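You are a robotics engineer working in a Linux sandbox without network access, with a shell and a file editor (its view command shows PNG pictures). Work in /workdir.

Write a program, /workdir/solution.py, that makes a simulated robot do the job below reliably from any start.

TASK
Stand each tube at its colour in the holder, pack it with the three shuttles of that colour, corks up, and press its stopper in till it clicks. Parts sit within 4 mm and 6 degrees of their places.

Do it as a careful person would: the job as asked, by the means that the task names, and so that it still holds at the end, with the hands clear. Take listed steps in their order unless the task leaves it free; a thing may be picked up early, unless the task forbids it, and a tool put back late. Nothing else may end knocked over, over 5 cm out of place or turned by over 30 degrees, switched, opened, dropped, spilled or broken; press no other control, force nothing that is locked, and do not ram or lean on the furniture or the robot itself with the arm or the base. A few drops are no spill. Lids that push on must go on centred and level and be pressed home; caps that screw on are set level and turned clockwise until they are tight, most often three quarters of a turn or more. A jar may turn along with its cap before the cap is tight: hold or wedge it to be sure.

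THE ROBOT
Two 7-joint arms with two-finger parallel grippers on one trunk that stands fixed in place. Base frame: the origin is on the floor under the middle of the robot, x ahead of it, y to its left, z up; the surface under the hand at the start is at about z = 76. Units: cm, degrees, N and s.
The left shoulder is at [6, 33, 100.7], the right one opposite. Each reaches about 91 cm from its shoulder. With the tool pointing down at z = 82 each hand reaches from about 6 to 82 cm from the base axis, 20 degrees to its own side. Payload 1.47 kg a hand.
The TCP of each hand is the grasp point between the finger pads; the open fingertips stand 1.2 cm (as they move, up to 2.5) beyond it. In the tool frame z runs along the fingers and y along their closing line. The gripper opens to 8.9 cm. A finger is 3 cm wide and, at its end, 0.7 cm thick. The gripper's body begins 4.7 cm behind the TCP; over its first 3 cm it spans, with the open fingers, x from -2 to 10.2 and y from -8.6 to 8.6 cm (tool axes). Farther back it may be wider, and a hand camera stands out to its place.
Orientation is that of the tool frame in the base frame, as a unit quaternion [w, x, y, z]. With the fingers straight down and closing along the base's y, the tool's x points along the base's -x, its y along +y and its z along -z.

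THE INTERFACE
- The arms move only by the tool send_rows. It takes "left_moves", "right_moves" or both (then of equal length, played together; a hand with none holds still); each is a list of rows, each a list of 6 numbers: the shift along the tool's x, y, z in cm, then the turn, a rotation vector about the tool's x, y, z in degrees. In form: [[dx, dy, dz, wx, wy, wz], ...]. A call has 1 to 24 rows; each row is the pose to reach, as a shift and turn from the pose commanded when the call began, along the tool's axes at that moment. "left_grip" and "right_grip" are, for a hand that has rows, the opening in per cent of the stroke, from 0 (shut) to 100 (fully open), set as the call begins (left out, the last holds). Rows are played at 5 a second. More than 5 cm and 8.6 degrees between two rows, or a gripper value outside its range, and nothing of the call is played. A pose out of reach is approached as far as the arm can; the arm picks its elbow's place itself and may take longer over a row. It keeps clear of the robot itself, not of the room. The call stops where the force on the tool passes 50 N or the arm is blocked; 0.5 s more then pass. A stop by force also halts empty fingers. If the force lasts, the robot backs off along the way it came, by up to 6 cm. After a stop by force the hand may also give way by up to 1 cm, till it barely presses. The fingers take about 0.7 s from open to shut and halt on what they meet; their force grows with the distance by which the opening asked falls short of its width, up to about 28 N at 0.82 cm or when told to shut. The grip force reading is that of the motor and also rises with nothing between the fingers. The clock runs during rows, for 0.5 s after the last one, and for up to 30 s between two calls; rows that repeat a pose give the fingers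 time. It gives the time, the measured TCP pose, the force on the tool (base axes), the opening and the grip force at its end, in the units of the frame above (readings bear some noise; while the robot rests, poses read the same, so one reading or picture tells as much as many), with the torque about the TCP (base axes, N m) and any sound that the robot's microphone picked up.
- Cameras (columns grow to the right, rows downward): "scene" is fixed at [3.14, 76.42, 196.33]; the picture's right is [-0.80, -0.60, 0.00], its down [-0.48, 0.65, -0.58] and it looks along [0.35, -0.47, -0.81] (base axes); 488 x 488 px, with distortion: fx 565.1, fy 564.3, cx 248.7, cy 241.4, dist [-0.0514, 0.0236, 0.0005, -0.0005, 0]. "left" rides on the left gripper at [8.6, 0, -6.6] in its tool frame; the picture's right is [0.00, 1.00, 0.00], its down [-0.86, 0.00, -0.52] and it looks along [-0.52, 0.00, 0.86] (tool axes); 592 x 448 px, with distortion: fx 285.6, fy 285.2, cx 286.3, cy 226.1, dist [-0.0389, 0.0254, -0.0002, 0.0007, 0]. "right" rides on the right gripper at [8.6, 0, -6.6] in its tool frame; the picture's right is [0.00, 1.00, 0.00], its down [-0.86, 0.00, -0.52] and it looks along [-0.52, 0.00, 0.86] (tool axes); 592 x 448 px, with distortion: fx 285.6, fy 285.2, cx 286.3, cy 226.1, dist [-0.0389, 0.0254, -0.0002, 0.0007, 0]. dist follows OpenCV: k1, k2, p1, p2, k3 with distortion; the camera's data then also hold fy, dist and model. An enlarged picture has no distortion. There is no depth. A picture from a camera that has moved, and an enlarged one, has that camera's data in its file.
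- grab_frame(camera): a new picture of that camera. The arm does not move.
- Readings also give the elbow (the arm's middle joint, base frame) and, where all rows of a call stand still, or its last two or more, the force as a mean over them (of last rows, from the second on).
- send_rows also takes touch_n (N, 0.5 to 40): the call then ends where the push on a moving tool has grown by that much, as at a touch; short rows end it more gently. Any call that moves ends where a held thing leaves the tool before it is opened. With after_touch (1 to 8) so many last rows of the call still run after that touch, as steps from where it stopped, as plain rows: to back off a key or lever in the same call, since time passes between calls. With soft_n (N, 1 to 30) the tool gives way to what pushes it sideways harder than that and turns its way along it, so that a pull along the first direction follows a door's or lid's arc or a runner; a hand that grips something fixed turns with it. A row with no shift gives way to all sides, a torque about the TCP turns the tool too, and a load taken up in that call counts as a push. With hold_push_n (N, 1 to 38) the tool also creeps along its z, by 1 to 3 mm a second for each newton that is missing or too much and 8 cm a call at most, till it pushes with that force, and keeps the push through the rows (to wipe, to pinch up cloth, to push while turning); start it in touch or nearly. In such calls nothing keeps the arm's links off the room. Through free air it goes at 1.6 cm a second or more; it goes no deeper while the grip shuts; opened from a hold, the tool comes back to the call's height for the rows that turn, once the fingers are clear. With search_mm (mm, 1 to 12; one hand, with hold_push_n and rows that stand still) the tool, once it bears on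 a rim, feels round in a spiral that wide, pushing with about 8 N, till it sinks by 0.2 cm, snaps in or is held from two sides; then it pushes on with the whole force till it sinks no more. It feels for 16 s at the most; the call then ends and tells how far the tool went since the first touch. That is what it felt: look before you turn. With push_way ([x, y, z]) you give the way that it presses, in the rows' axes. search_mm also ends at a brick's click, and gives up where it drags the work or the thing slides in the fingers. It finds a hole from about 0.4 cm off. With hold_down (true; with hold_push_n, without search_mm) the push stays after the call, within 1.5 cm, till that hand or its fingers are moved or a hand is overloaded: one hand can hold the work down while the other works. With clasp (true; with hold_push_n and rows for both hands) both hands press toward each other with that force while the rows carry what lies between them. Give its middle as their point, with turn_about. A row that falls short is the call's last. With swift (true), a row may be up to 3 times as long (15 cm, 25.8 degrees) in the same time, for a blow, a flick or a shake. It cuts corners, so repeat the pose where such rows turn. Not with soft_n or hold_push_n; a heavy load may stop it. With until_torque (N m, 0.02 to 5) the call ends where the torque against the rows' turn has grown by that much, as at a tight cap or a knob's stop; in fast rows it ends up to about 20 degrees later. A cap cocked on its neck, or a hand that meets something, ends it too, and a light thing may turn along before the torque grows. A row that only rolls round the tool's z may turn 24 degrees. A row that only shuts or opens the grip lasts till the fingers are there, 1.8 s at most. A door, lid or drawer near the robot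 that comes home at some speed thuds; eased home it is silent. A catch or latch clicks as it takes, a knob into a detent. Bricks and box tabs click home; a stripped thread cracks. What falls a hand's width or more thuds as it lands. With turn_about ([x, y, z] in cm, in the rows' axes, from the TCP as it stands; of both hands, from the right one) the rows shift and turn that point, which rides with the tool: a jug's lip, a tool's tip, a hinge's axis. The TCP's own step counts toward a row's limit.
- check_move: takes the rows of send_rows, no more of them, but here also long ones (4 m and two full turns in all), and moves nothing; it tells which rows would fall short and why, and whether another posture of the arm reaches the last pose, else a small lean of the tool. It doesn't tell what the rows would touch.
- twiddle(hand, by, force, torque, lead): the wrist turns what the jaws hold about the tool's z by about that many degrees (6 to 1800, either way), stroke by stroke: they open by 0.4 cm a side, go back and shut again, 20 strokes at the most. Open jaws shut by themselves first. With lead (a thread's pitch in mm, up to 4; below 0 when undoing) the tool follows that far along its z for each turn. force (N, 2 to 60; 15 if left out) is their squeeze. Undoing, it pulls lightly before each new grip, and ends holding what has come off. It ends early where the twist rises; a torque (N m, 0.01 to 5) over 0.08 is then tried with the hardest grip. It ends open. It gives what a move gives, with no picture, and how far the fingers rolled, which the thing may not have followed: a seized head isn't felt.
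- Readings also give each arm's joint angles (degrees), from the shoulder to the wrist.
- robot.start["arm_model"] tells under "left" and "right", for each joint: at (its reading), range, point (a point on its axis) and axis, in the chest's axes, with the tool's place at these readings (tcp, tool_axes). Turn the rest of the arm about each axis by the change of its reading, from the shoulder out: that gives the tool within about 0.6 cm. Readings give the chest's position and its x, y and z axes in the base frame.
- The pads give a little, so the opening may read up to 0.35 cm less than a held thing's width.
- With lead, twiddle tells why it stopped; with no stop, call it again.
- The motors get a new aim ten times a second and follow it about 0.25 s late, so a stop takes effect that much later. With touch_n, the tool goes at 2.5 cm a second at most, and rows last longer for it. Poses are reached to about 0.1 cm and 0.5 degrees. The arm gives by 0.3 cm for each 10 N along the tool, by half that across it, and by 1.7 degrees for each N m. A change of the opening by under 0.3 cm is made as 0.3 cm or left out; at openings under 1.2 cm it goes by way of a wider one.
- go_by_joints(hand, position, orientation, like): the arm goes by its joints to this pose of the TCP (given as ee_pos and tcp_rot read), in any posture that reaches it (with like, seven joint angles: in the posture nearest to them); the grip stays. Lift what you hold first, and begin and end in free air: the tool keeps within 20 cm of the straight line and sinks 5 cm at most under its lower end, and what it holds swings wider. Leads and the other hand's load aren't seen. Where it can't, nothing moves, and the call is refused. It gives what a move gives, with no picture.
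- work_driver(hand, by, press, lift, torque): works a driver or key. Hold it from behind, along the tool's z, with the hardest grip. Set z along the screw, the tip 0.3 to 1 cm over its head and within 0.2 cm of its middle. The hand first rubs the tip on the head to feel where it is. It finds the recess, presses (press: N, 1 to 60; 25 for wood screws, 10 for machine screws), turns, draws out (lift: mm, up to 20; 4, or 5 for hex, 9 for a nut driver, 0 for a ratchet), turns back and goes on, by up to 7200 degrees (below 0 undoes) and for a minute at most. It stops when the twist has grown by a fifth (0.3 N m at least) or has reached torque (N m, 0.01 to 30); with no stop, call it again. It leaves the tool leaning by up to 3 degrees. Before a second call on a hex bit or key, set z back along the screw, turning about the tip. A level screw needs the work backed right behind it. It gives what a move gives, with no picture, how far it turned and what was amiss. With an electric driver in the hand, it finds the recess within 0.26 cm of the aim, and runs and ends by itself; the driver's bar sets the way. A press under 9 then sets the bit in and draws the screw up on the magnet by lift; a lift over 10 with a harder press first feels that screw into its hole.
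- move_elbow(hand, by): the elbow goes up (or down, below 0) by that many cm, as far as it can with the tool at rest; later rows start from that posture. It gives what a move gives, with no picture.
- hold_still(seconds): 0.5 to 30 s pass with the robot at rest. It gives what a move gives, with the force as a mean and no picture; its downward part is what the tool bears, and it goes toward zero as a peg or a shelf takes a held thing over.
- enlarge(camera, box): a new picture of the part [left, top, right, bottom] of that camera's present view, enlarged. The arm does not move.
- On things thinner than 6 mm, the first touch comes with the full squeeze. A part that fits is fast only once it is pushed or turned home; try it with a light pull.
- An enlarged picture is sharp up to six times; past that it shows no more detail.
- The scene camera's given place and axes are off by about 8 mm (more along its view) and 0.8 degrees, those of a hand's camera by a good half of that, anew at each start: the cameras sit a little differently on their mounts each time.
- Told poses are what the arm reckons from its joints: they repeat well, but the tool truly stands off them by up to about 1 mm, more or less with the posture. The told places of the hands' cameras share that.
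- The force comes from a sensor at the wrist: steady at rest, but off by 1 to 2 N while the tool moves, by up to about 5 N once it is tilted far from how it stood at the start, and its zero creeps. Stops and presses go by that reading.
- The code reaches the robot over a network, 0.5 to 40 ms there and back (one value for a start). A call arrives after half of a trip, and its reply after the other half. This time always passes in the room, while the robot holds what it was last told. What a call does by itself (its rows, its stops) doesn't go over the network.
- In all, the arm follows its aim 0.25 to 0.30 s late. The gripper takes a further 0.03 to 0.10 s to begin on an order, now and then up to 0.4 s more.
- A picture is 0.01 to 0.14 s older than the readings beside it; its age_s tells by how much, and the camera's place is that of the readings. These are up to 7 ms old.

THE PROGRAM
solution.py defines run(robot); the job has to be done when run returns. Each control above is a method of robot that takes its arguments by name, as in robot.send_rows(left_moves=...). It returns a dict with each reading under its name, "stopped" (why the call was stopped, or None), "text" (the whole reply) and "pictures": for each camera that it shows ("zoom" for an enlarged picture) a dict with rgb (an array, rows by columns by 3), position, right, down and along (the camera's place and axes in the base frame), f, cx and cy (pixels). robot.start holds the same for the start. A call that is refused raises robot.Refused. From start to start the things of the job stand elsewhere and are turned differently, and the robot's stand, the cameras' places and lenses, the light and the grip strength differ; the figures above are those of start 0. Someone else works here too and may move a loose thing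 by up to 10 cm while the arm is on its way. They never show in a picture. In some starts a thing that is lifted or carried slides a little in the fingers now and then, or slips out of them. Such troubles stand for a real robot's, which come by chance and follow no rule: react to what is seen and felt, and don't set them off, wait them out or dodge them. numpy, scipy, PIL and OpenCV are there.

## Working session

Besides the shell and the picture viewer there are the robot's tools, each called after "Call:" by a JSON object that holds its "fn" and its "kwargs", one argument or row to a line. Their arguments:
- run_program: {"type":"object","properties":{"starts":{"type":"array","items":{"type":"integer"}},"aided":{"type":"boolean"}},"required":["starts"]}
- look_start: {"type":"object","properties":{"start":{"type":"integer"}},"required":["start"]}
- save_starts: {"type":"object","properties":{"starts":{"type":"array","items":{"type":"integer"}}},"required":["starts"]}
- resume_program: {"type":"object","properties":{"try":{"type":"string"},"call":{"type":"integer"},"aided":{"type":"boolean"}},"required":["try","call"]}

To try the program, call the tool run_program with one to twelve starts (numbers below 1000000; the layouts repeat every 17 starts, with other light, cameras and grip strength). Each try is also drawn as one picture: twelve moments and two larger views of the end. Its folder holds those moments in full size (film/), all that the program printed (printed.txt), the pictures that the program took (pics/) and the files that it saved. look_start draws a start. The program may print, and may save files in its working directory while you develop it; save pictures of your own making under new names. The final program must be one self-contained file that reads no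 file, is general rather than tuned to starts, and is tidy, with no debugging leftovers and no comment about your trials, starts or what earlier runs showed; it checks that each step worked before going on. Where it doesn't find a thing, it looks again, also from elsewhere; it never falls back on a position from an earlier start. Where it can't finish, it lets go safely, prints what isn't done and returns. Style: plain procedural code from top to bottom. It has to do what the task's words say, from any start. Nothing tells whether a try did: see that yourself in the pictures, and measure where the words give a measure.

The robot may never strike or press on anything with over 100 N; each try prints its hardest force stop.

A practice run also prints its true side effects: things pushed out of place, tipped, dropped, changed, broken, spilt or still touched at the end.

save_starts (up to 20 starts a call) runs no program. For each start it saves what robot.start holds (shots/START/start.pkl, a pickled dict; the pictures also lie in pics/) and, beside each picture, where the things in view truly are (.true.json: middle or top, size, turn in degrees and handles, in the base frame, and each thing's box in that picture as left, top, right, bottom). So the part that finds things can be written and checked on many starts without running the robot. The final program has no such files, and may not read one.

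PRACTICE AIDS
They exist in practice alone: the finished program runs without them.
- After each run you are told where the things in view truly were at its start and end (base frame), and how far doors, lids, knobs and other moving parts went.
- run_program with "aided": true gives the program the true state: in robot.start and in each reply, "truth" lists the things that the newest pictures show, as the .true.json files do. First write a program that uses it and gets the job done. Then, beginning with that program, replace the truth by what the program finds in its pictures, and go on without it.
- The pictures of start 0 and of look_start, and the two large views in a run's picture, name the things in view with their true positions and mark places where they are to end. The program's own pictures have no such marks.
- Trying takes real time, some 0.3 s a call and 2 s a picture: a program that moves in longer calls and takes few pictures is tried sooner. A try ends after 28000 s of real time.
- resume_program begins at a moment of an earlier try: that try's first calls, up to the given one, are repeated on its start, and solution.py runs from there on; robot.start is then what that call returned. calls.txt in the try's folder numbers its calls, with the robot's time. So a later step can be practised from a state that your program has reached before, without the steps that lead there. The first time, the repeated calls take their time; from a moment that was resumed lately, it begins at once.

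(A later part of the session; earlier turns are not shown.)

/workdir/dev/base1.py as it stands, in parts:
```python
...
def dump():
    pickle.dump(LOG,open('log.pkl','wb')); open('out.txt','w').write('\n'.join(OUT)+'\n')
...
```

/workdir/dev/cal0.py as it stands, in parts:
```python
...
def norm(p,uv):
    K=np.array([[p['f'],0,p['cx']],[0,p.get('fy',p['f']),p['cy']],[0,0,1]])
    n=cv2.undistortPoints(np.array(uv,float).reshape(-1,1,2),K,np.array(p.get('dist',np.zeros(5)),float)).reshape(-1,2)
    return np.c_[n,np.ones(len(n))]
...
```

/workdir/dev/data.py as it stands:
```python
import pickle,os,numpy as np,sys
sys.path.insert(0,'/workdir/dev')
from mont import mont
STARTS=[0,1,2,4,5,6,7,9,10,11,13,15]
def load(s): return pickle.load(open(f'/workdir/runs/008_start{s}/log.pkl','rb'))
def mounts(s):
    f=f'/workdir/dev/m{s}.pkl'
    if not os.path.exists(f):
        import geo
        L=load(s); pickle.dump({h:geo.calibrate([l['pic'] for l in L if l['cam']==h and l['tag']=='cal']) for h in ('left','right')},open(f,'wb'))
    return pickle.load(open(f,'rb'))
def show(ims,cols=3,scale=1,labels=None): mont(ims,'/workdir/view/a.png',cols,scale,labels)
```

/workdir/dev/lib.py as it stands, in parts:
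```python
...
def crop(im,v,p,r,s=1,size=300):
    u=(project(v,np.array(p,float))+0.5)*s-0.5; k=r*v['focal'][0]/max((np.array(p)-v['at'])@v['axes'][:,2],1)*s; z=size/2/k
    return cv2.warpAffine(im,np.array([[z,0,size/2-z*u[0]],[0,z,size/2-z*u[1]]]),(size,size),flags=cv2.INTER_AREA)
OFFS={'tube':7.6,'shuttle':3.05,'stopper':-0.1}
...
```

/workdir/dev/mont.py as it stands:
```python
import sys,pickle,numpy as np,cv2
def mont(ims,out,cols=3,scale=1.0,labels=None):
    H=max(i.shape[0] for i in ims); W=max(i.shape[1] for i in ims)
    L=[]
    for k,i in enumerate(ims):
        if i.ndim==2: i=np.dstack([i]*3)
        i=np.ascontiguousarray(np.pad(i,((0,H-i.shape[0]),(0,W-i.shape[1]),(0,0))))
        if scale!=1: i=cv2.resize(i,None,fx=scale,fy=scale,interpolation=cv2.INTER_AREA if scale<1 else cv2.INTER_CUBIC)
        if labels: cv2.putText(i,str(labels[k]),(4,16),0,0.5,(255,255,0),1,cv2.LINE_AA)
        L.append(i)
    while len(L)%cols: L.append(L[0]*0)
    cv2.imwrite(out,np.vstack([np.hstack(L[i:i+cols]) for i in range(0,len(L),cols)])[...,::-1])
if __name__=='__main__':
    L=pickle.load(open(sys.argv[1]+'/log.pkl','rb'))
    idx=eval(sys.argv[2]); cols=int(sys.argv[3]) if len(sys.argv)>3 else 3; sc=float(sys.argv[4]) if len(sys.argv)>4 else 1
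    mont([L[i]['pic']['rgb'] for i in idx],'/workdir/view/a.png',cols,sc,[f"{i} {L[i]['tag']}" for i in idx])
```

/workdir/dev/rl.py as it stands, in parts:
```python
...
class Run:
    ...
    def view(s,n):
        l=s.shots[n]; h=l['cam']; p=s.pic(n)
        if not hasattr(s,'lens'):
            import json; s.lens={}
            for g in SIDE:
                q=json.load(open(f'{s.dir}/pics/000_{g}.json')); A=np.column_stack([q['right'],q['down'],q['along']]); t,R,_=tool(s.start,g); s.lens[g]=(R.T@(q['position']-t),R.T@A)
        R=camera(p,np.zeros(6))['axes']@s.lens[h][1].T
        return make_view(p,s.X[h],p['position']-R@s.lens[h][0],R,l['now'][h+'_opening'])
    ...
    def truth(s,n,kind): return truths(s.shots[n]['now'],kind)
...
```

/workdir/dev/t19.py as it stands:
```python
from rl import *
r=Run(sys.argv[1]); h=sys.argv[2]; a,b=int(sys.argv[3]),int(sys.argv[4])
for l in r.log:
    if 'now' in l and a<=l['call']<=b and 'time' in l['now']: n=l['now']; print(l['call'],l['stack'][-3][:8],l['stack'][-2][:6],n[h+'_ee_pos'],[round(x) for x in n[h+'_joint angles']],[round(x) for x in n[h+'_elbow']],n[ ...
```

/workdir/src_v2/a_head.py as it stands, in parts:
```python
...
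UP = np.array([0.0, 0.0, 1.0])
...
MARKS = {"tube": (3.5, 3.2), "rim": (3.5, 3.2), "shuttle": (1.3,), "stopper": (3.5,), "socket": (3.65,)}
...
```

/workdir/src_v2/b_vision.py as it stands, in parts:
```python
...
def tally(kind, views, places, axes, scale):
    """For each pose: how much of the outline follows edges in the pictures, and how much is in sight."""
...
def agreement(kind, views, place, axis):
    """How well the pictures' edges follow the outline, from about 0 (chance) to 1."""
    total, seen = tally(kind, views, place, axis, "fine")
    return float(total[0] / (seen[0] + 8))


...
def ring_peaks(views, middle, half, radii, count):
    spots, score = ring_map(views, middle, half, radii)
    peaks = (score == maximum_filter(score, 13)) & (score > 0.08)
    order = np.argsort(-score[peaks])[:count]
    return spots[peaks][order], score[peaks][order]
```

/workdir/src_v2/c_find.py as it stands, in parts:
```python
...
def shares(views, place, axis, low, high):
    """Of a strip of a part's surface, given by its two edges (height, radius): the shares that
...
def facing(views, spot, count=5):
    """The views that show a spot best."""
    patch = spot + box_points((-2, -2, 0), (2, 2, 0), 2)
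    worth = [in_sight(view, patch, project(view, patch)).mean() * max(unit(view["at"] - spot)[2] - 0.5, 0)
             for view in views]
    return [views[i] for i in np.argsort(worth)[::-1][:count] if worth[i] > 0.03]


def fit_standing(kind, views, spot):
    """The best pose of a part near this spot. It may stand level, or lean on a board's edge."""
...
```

View /workdir/runs/013_start107/film.png

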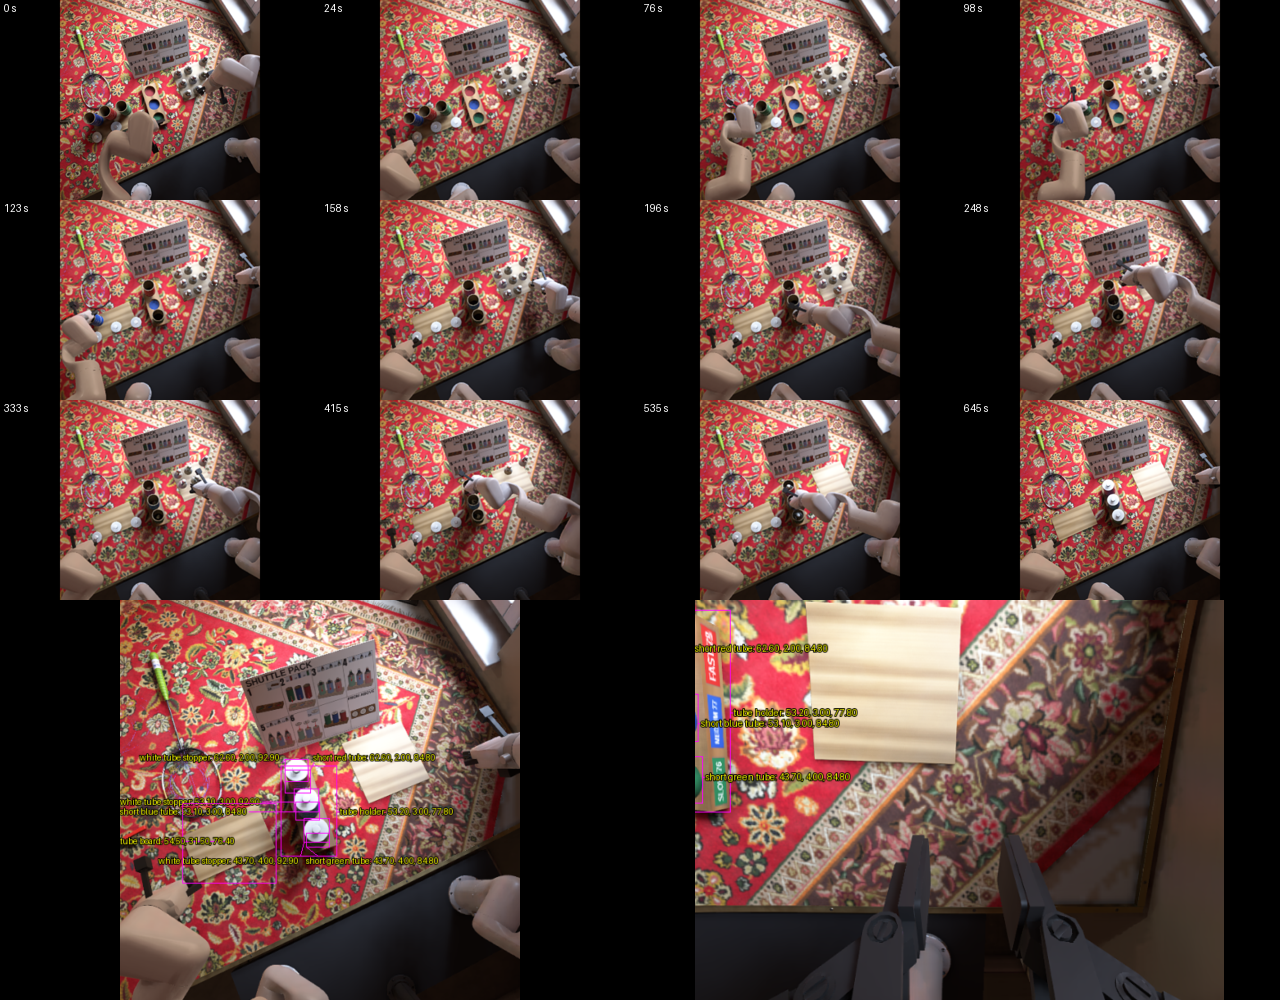

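```bash
cd /workdir/dev; cat > t25.py <<'E'
from rl import *
import re
def worlds(r):
    L=open(r.dir+'/out.txt').read().split('\n'); out=[]
    for i,l in enumerate(L):
        m=re.match(r'\[(\d+) t\d+ p(\d+)\] world',l)
        if not m: continue
        parts=[]
        for k in L[i+1:]:
            q=re.match(r'\s+<(\w+) (\w+) \[(.*)\] lean (\S+) s(\S+)>',k)
            if not q: break
            parts.append(dict(kind=q[1],colour=q[2],place=np.array(q[3].split(),float),lean=float(q[4]),score=float(q[5])))
        out.append((int(m[2]),parts))
    return out
if __name__=='__main__':
  for d in sorted(glob.glob(f'/workdir/runs/{sys.argv[1]}*')):
    r=Run(os.path.basename(d))
    for n,parts in worlds(r):
        T=[]
        for k in range(n-9,n+1):
            for kind in OFFS:
                for t in r.truth(k,kind):
                    if not any(u['kind']==kind and np.allclose(u['centre'],t['centre'],atol=1) for u in T): T.append(dict(t,kind=kind))
        tubes=[t for t in T if t['kind']=='tube']; o=[]
        T=[t for t in T if t['kind']!='shuttle' or all(np.linalg.norm((t['p']-u['p'])[:2])>2 for u in tubes)]
        for t in T:
            c=[p for p in parts if p['kind']==t['kind'] and np.linalg.norm(p['place']-t['p'])<1.5]
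            if not c: o.append(f"MISS {t['name'][:12]} {t['centre']} t{t['tilt']}")
            elif t['kind']!='stopper' and c[0]['colour'] not in t['name']: o.append(f"COL {t['name'][:12]} as {c[0]['colour']}")
        for p in parts:
            if not any(t['kind']==p['kind'] and np.linalg.norm(p['place']-t['p'])<1.5 for t in T): o.append(f"FALSE {p['kind']} {p['colour']} {p['place']} {p['score']}")
        if o: print(d[-3:],n,*o)
E
python3 t25.py 013
```

```text
101 10 FALSE shuttle red [86.07 65.06 83.49] 0.38 FALSE shuttle red [80.71 62.57 83.49] 0.34
101 84 FALSE shuttle red [84.63 65.57 83.99] 0.37
104 10 FALSE shuttle red [35.95 29.59 84.  ] 0.34
105 10 FALSE shuttle None [36.18 29.47 83.5 ] 0.33
105 89 MISS green-band s [76.0, -30.5, 81.1] t0 MISS blue-band sh [76.3, -38.3, 81.1] t0 FALSE shuttle None [36.72 28.68 84.  ] 0.52
107 10 MISS green-band s [65.9, -28.9, 81.1] t0
107 76 MISS green-band s [65.9, -28.9, 81.1] t0
108 55 MISS green-band s [67.5, -34.3, 81.1] t0
111 87 MISS green-band s [75.8, -14.5, 81.1] t0
```

```bash
cd /workdir/dev; cat > t26.py <<'E'
from rl import *
ims=[]
for name,n,p in [('013_start107',10,(65.9,-28.9)),('013_start107',76,(65.9,-28.9)),('013_start108',55,(67.5,-34.3)),('013_start111',87,(75.8,-14.5)),('013_start105',89,(76,-30.5))]:
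    r=Run(name); V_=[r.view(k) for k in range(n-9,n+1)]; p=np.array([*p,84.2])
    sp,sc=ring_peaks(V_,np.array([62,5,84.2]),np.array([28,64]),MARKS['shuttle'],80); d=np.linalg.norm(sp-p,axis=1); i=d.argmin()
    f=facing(V_,p); part=fit_standing('shuttle',f,sp[i] if d[i]<1 else p)
    print(name,n,'rank',i,'d %.2f'%d[i],'ring %.2f'%sc[i],'s18 %.2f'%sc[17],len(f),part['place'],'%.2f'%part['score'],part['colour'],'agree %.2f cork %.2f skirt %.2f'%tuple(agreement(k,f,p,UP) for k in('shuttle','cork','skirt')))
    for v in (f+f)[:4]: ims.append(crop(v['rgb'],v,p-3*UP,7,1,200))
show(ims,10,1)
E
python3 t26.py; grep -n "def show" -A12 data.py
```

```text
013_start107 10 rank 24 d 0.06 ring 0.28 s18 0.30 5 [ 65.89 -28.88  84.04] 0.41 green agree 0.40 cork 0.34 skirt 0.42
013_start107 76 rank 27 d 0.06 ring 0.25 s18 0.27 5 [ 65.85 -28.9   84.2 ] 0.38 green agree 0.38 cork 0.34 skirt 0.39
013_start108 55 rank 20 d 0.25 ring 0.28 s18 0.29 5 [ 67.31 -34.44  84.2 ] 0.39 green agree 0.31 cork 0.24 skirt 0.35
013_start111 87 rank 41 d 0.08 ring 0.25 s18 0.29 5 [ 75.8  -14.43  84.2 ] 0.42 green agree 0.41 cork 0.38 skirt 0.42
013_start105 89 rank 32 d 0.09 ring 0.28 s18 0.32 5 [ 75.96 -30.51  84.2 ] 0.39 green agree 0.39 cork 0.43 skirt 0.35
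12:def show(ims,cols=3,scale=1,labels=None): mont(ims,'/workdir/view/a.png',cols,scale,labels)
```

```bash
cd /workdir/dev; cat > t27.py <<'E'
from t25 import *
out=[]
for d in sorted(glob.glob('/workdir/runs/013*')):
    r=Run(os.path.basename(d))
    for n,parts in worlds(r):
        T=[]
        for k in range(n-9,n+1):
            for kind in OFFS:
                for t in r.truth(k,kind):
                    if not any(u['kind']==kind and np.allclose(u['centre'],t['centre'],atol=1) for u in T): T.append(dict(t,kind=kind))
        tubes=[t for t in T if t['kind']=='tube']
        T=[t for t in T if t['kind']=='shuttle' and all(np.linalg.norm((t['p']-u['p'])[:2])>2 for u in tubes)]
        V_=[r.view(k) for k in range(n-9,n+1)]
        sp,sc=ring_peaks(V_,np.array([62,5,84.2]),np.array([28,64]),MARKS['shuttle'],150); F=[]
        for p,s in zip(sp,sc):
            f=facing(V_,p)
            if not f: F.append([s,0,0,0,0,0]); continue
            F.append([s,shares(f,p,UP,(0.7,1.07),(1.2,0.4))[3],shares(f,p,UP,(-0.75,1.28),(-0.25,1.28))[:3].max(),shares(f,p,UP,(-6.5,2.8),(-4,2.1))[3],*[(lambda a,b:a[0]/(b[0]+8))(*tally(k,f,p,UP,'coarse')) for k in('cork','skirt')]])
        idx=[int(np.linalg.norm(sp-t['p'],axis=1).argmin()) for t in T]; dist=[np.linalg.norm(sp[i]-t['p']) for i,t in zip(idx,T)]
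        out.append((d[-3:],n,np.array(F),idx,dist))
pickle.dump(out,open('x27.pkl','wb'))
E
time python3 t27.py; python3 - <<'E'
import pickle,numpy as np
O=pickle.load(open('/workdir/dev/x27.pkl','rb'))
for name,f in dict(ring=lambda F:F[:,0],dome=lambda F:F[:,0]*(0.3+F[:,1]),domeskirt=lambda F:F[:,0]*(0.3+F[:,1])*(0.3+F[:,3]),domeband=lambda F:F[:,0]*(0.3+F[:,1])*(0.3+F[:,2]),all=lambda F:F[:,0]*(0.3+F[:,1])*(0.3+F[:,2])*(0.3+F[:,3]),sk=lambda F:(F[:,0]+F[:,5])*(0.3+F[:,1])).items():
    w=[]
    for s,n,F,idx,dist in O:
        rank=np.argsort(np.argsort(-f(F))); w.append(max([rank[i]+1 for i,d in zip(idx,dist) if d<1.6]+[0])-len(idx))
    print(name,*w)
print([ (s,n,round(max(d),1)) for s,n,F,i,d in O if d and max(d)>1.6])
E
```

```text
ring 8 3 0 0 0 2 3 6 2 6 3 25 0 16 23 10 8 13 4 1 0 0 8 2 37
dome 0 0 0 0 0 0 0 1 0 1 1 3 0 1 2 0 1 0 0 0 0 0 0 1 2
domeskirt 0 0 0 0 0 2 1 0 0 0 0 1 0 0 0 3 2 0 0 0 0 0 0 10 2
domeband 0 1 0 0 0 1 1 1 1 1 1 3 0 1 0 2 1 1 0 6 0 0 0 0 0
all 0 0 0 0 0 0 2 0 1 0 0 0 0 0 0 0 0 0 0 1 0 0 0 2 0
sk 0 0 0 0 0 0 0 0 0 0 0 0 0 1 2 1 0 0 0 0 0 0 0 0 0
[]
real	1m23.140s
user	1m21.204s
sys	0m2.297s
```

```bash
cd /workdir; cp solution.py /tmp/keep.py; cat > solution.py <<'E'
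import numpy as np
def brief(r,h='right'):
    print([l for l in r['text'].split('\n') if not l.startswith(('left','right','chest','time'))], r['stopped'], r[h+'_ee_pos'], np.round(r[h+'_joint angles']), r[h+'_elbow'])
def run(robot):
    for by in (15,15):
        try: brief(robot.move_elbow(hand='right',by=by))
        except robot.Refused as e: print('REF',e)
    brief(robot.send_rows(left_moves=[[0,0,-4.5*k,0,0,0] for k in range(1,3)]),'left')
    brief(robot.send_rows(left_moves=[[4.5*k,0,0,0,0,0] for k in range(1,15)]),'left')
    brief(robot.send_rows(left_moves=[[0,0,0,0,0,0]]),'left')
    brief(robot.send_rows(left_moves=[[0.5,0,0,0,0,0]]),'left')
    brief(robot.send_rows(left_moves=[[-2,0,0,0,0,0]]),'left')
    brief(robot.send_rows(left_moves=[[2.4,0,0,0,0,0]]),'left')
    brief(robot.send_rows(left_moves=[[-2,0,0,0,0,0]]),'left')
E
python3 dev/t19.py 2>/dev/null; cd dev; python3 t19.py 013_start111 right 285 292 | cut -c1-150
```

```text
285 lower_in shift [62.96, 15.1, 95.15] [-110, -47, 135, 74, 42, 47, -20] [18, -12, 118] 2.52 [0.1, -0.5, -0.5] 
286 let_go squeez [62.96, 15.1, 95.14] [-110, -47, 135, 74, 42, 47, -20] [18, -12, 118] 3.4 [0.0, -0.5, -0.2] 
287 look_dow travel [58.3, 11.2, 100.44] [-99, -33, 128, 89, 36, 46, -20] [13, -15, 124] 3.4 [0.3, -0.2, -0.5] 
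289 look_dow travel [60.69, 13.09, 100.48] [-105, -39, 130, 80, 38, 50, -20] [15, -14, 122] 3.4 [0.5, -0.4, -0.9] 
291 park travel [41.56, -20.55, 110.52] [-92, 58, 141, 131, -49, 83, 49] [9, -56, 120] 3.4 [-0.8, 1.3, 0.3] stopped in row 20 (right 
292 clear_ha squeez [41.56, -20.52, 110.54] [-92, 57, 141, 131, -48, 82, 48] [8, -55, 120] 4.8 [0.2, -0.4, -0.4] 
```

Call:
{"fn": "resume_program", "kwargs": {
  "try": "013_start111",
  "call": 291
}}

```text
start 111: the program ran to its end; ended at 497 s after 9 calls; force stops 0; side effects: pressed on wallx- with the arm or base; picture: runs/014_start111/film.png
truly, at the start (base frame, cm): tube holder middle [63.3, 15.2, 77.8], turned -151.0 degrees; short green tube middle [68.5, 36.6, 84.4], turned -91.0 degrees; green-band shuttle middle [60.4, -5.0, 81.1], turned 7.0 degrees; green-band shuttle middle [68.0, -22.3, 81.1], turned 90.0 degrees; green-band shuttle middle [75.8, -14.5, 81.1], turned 90.0 degrees; short blue tube middle [68.8, 55.5, 84.4], turned -91.0 degrees; blue-band shuttle middle [58.5, -15.9, 81.1], turned -32.0 degrees; blue-band shuttle middle [68.0, -6.7, 81.1], turned 90.0 degrees; blue-band shuttle middle [78.5, -27.0, 80.8], turned 100.0 degrees; short red tube middle [68.7, 46.1, 84.4], turned -91.0 degrees; red-band shuttle middle [56.5, -26.1, 80.8], turned 32.0 degrees; red-band shuttle middle [68.0, -14.5, 81.1], turned 90.0 degrees; red-band shuttle middle [79.2, -1.8, 80.8], turned 91.0 degrees; white tube stopper middle [60.1, 55.7, 78.0], turned 89.0 degrees; white tube stopper middle [60.0, 46.2, 78.0], turned 89.0 degrees; white tube stopper middle [59.8, 36.7, 78.0], turned 89.0 degrees
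truly, at the end (base frame, cm): tube holder middle [63.3, 15.2, 77.8], turned -151.0 degrees; short green tube middle [71.6, 19.8, 84.8], turned -107.0 degrees; green-band shuttle middle [71.6, 19.9, 81.9], turned 39.0 degrees; green-band shuttle middle [71.5, 19.9, 84.4], turned 127.0 degrees; green-band shuttle middle [75.8, -14.5, 81.1], turned 90.0 degrees; short blue tube middle [63.3, 15.1, 84.8], turned -114.0 degrees; blue-band shuttle middle [63.3, 15.1, 81.9], turned 1.0 degrees; blue-band shuttle middle [63.4, 15.2, 84.5], turned 120.0 degrees; blue-band shuttle middle [78.5, -27.0, 80.8], turned 100.0 degrees; short red tube middle [55.1, 10.5, 84.8], turned -151.0 degrees; red-band shuttle middle [55.0, 10.5, 81.9], turned 47.0 degrees; red-band shuttle middle [55.0, 10.5, 84.4], turned 117.0 degrees; red-band shuttle middle [79.2, -1.8, 80.8], turned 91.0 degrees; white tube stopper middle [60.1, 55.7, 78.0], turned 89.0 degrees; white tube stopper middle [60.0, 46.2, 78.0], turned 89.0 degrees; white tube stopper middle [59.8, 36.7, 78.0], turned 89.0 degrees
['the right forearm leant on something, up to 19 N', 'hardest press of base, trunk or arm so far: 81 N', 'stops so far: 1'] None [41.55, -20.57, 110.48] [-137.   39.  164.  134.  -18.   63.   23.] [-3.82, -43.99, 126.61]
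['hardest press of base, trunk or arm so far: 81 N', 'stops so far: 1'] None [41.56, -20.56, 110.53] [-137.   39.  164.  134.  -18.   63.   23.] [-3.82, -43.99, 126.61]
['hardest press of base, trunk or arm so far: 81 N', 'stops so far: 1'] None [38.61, 39.68, 118.48] [-121.   59.  149.  119.  -39.   95.   28.] [-3.3, 54.01, 119.6]
['hardest press of base, trunk or arm so far: 81 N', 'stops so far: 1'] None [64.84, 39.74, 128.11] [-23.  35.  56.  24. -39. 107.   3.] [25.52, 36.4, 122.9]
['hardest press of base, trunk or arm so far: 81 N', 'stops so far: 1'] None [64.85, 39.75, 128.12] [-21.  36.  56.  22. -40. 108.   2.] [25.91, 35.98, 122.59]
['hardest press of base, trunk or arm so far: 81 N', 'stops so far: 1'] None [64.89, 39.79, 128.14] [-22.  35.  55.  24. -38. 107.   2.] [25.6, 36.41, 122.8]
['hardest press of base, trunk or arm so far: 81 N', 'stops so far: 1'] None [63.06, 40.02, 127.23] [-45.  27.  68.  49. -31.  98.   7.] [20.1, 40.1, 126.01]
['hardest press of base, trunk or arm so far: 81 N', 'stops so far: 1'] None [65.13, 39.7, 128.08] [-11.  36.  16.  18. -10. 107.  -4.] [27.0, 35.6, 121.61]
['hardest press of base, trunk or arm so far: 81 N', 'stops so far: 1'] None [63.42, 39.78, 127.58] [ -7.  45.  14.  -2. -12. 117.  -6.] [30.42, 34.48, 117.7]
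```

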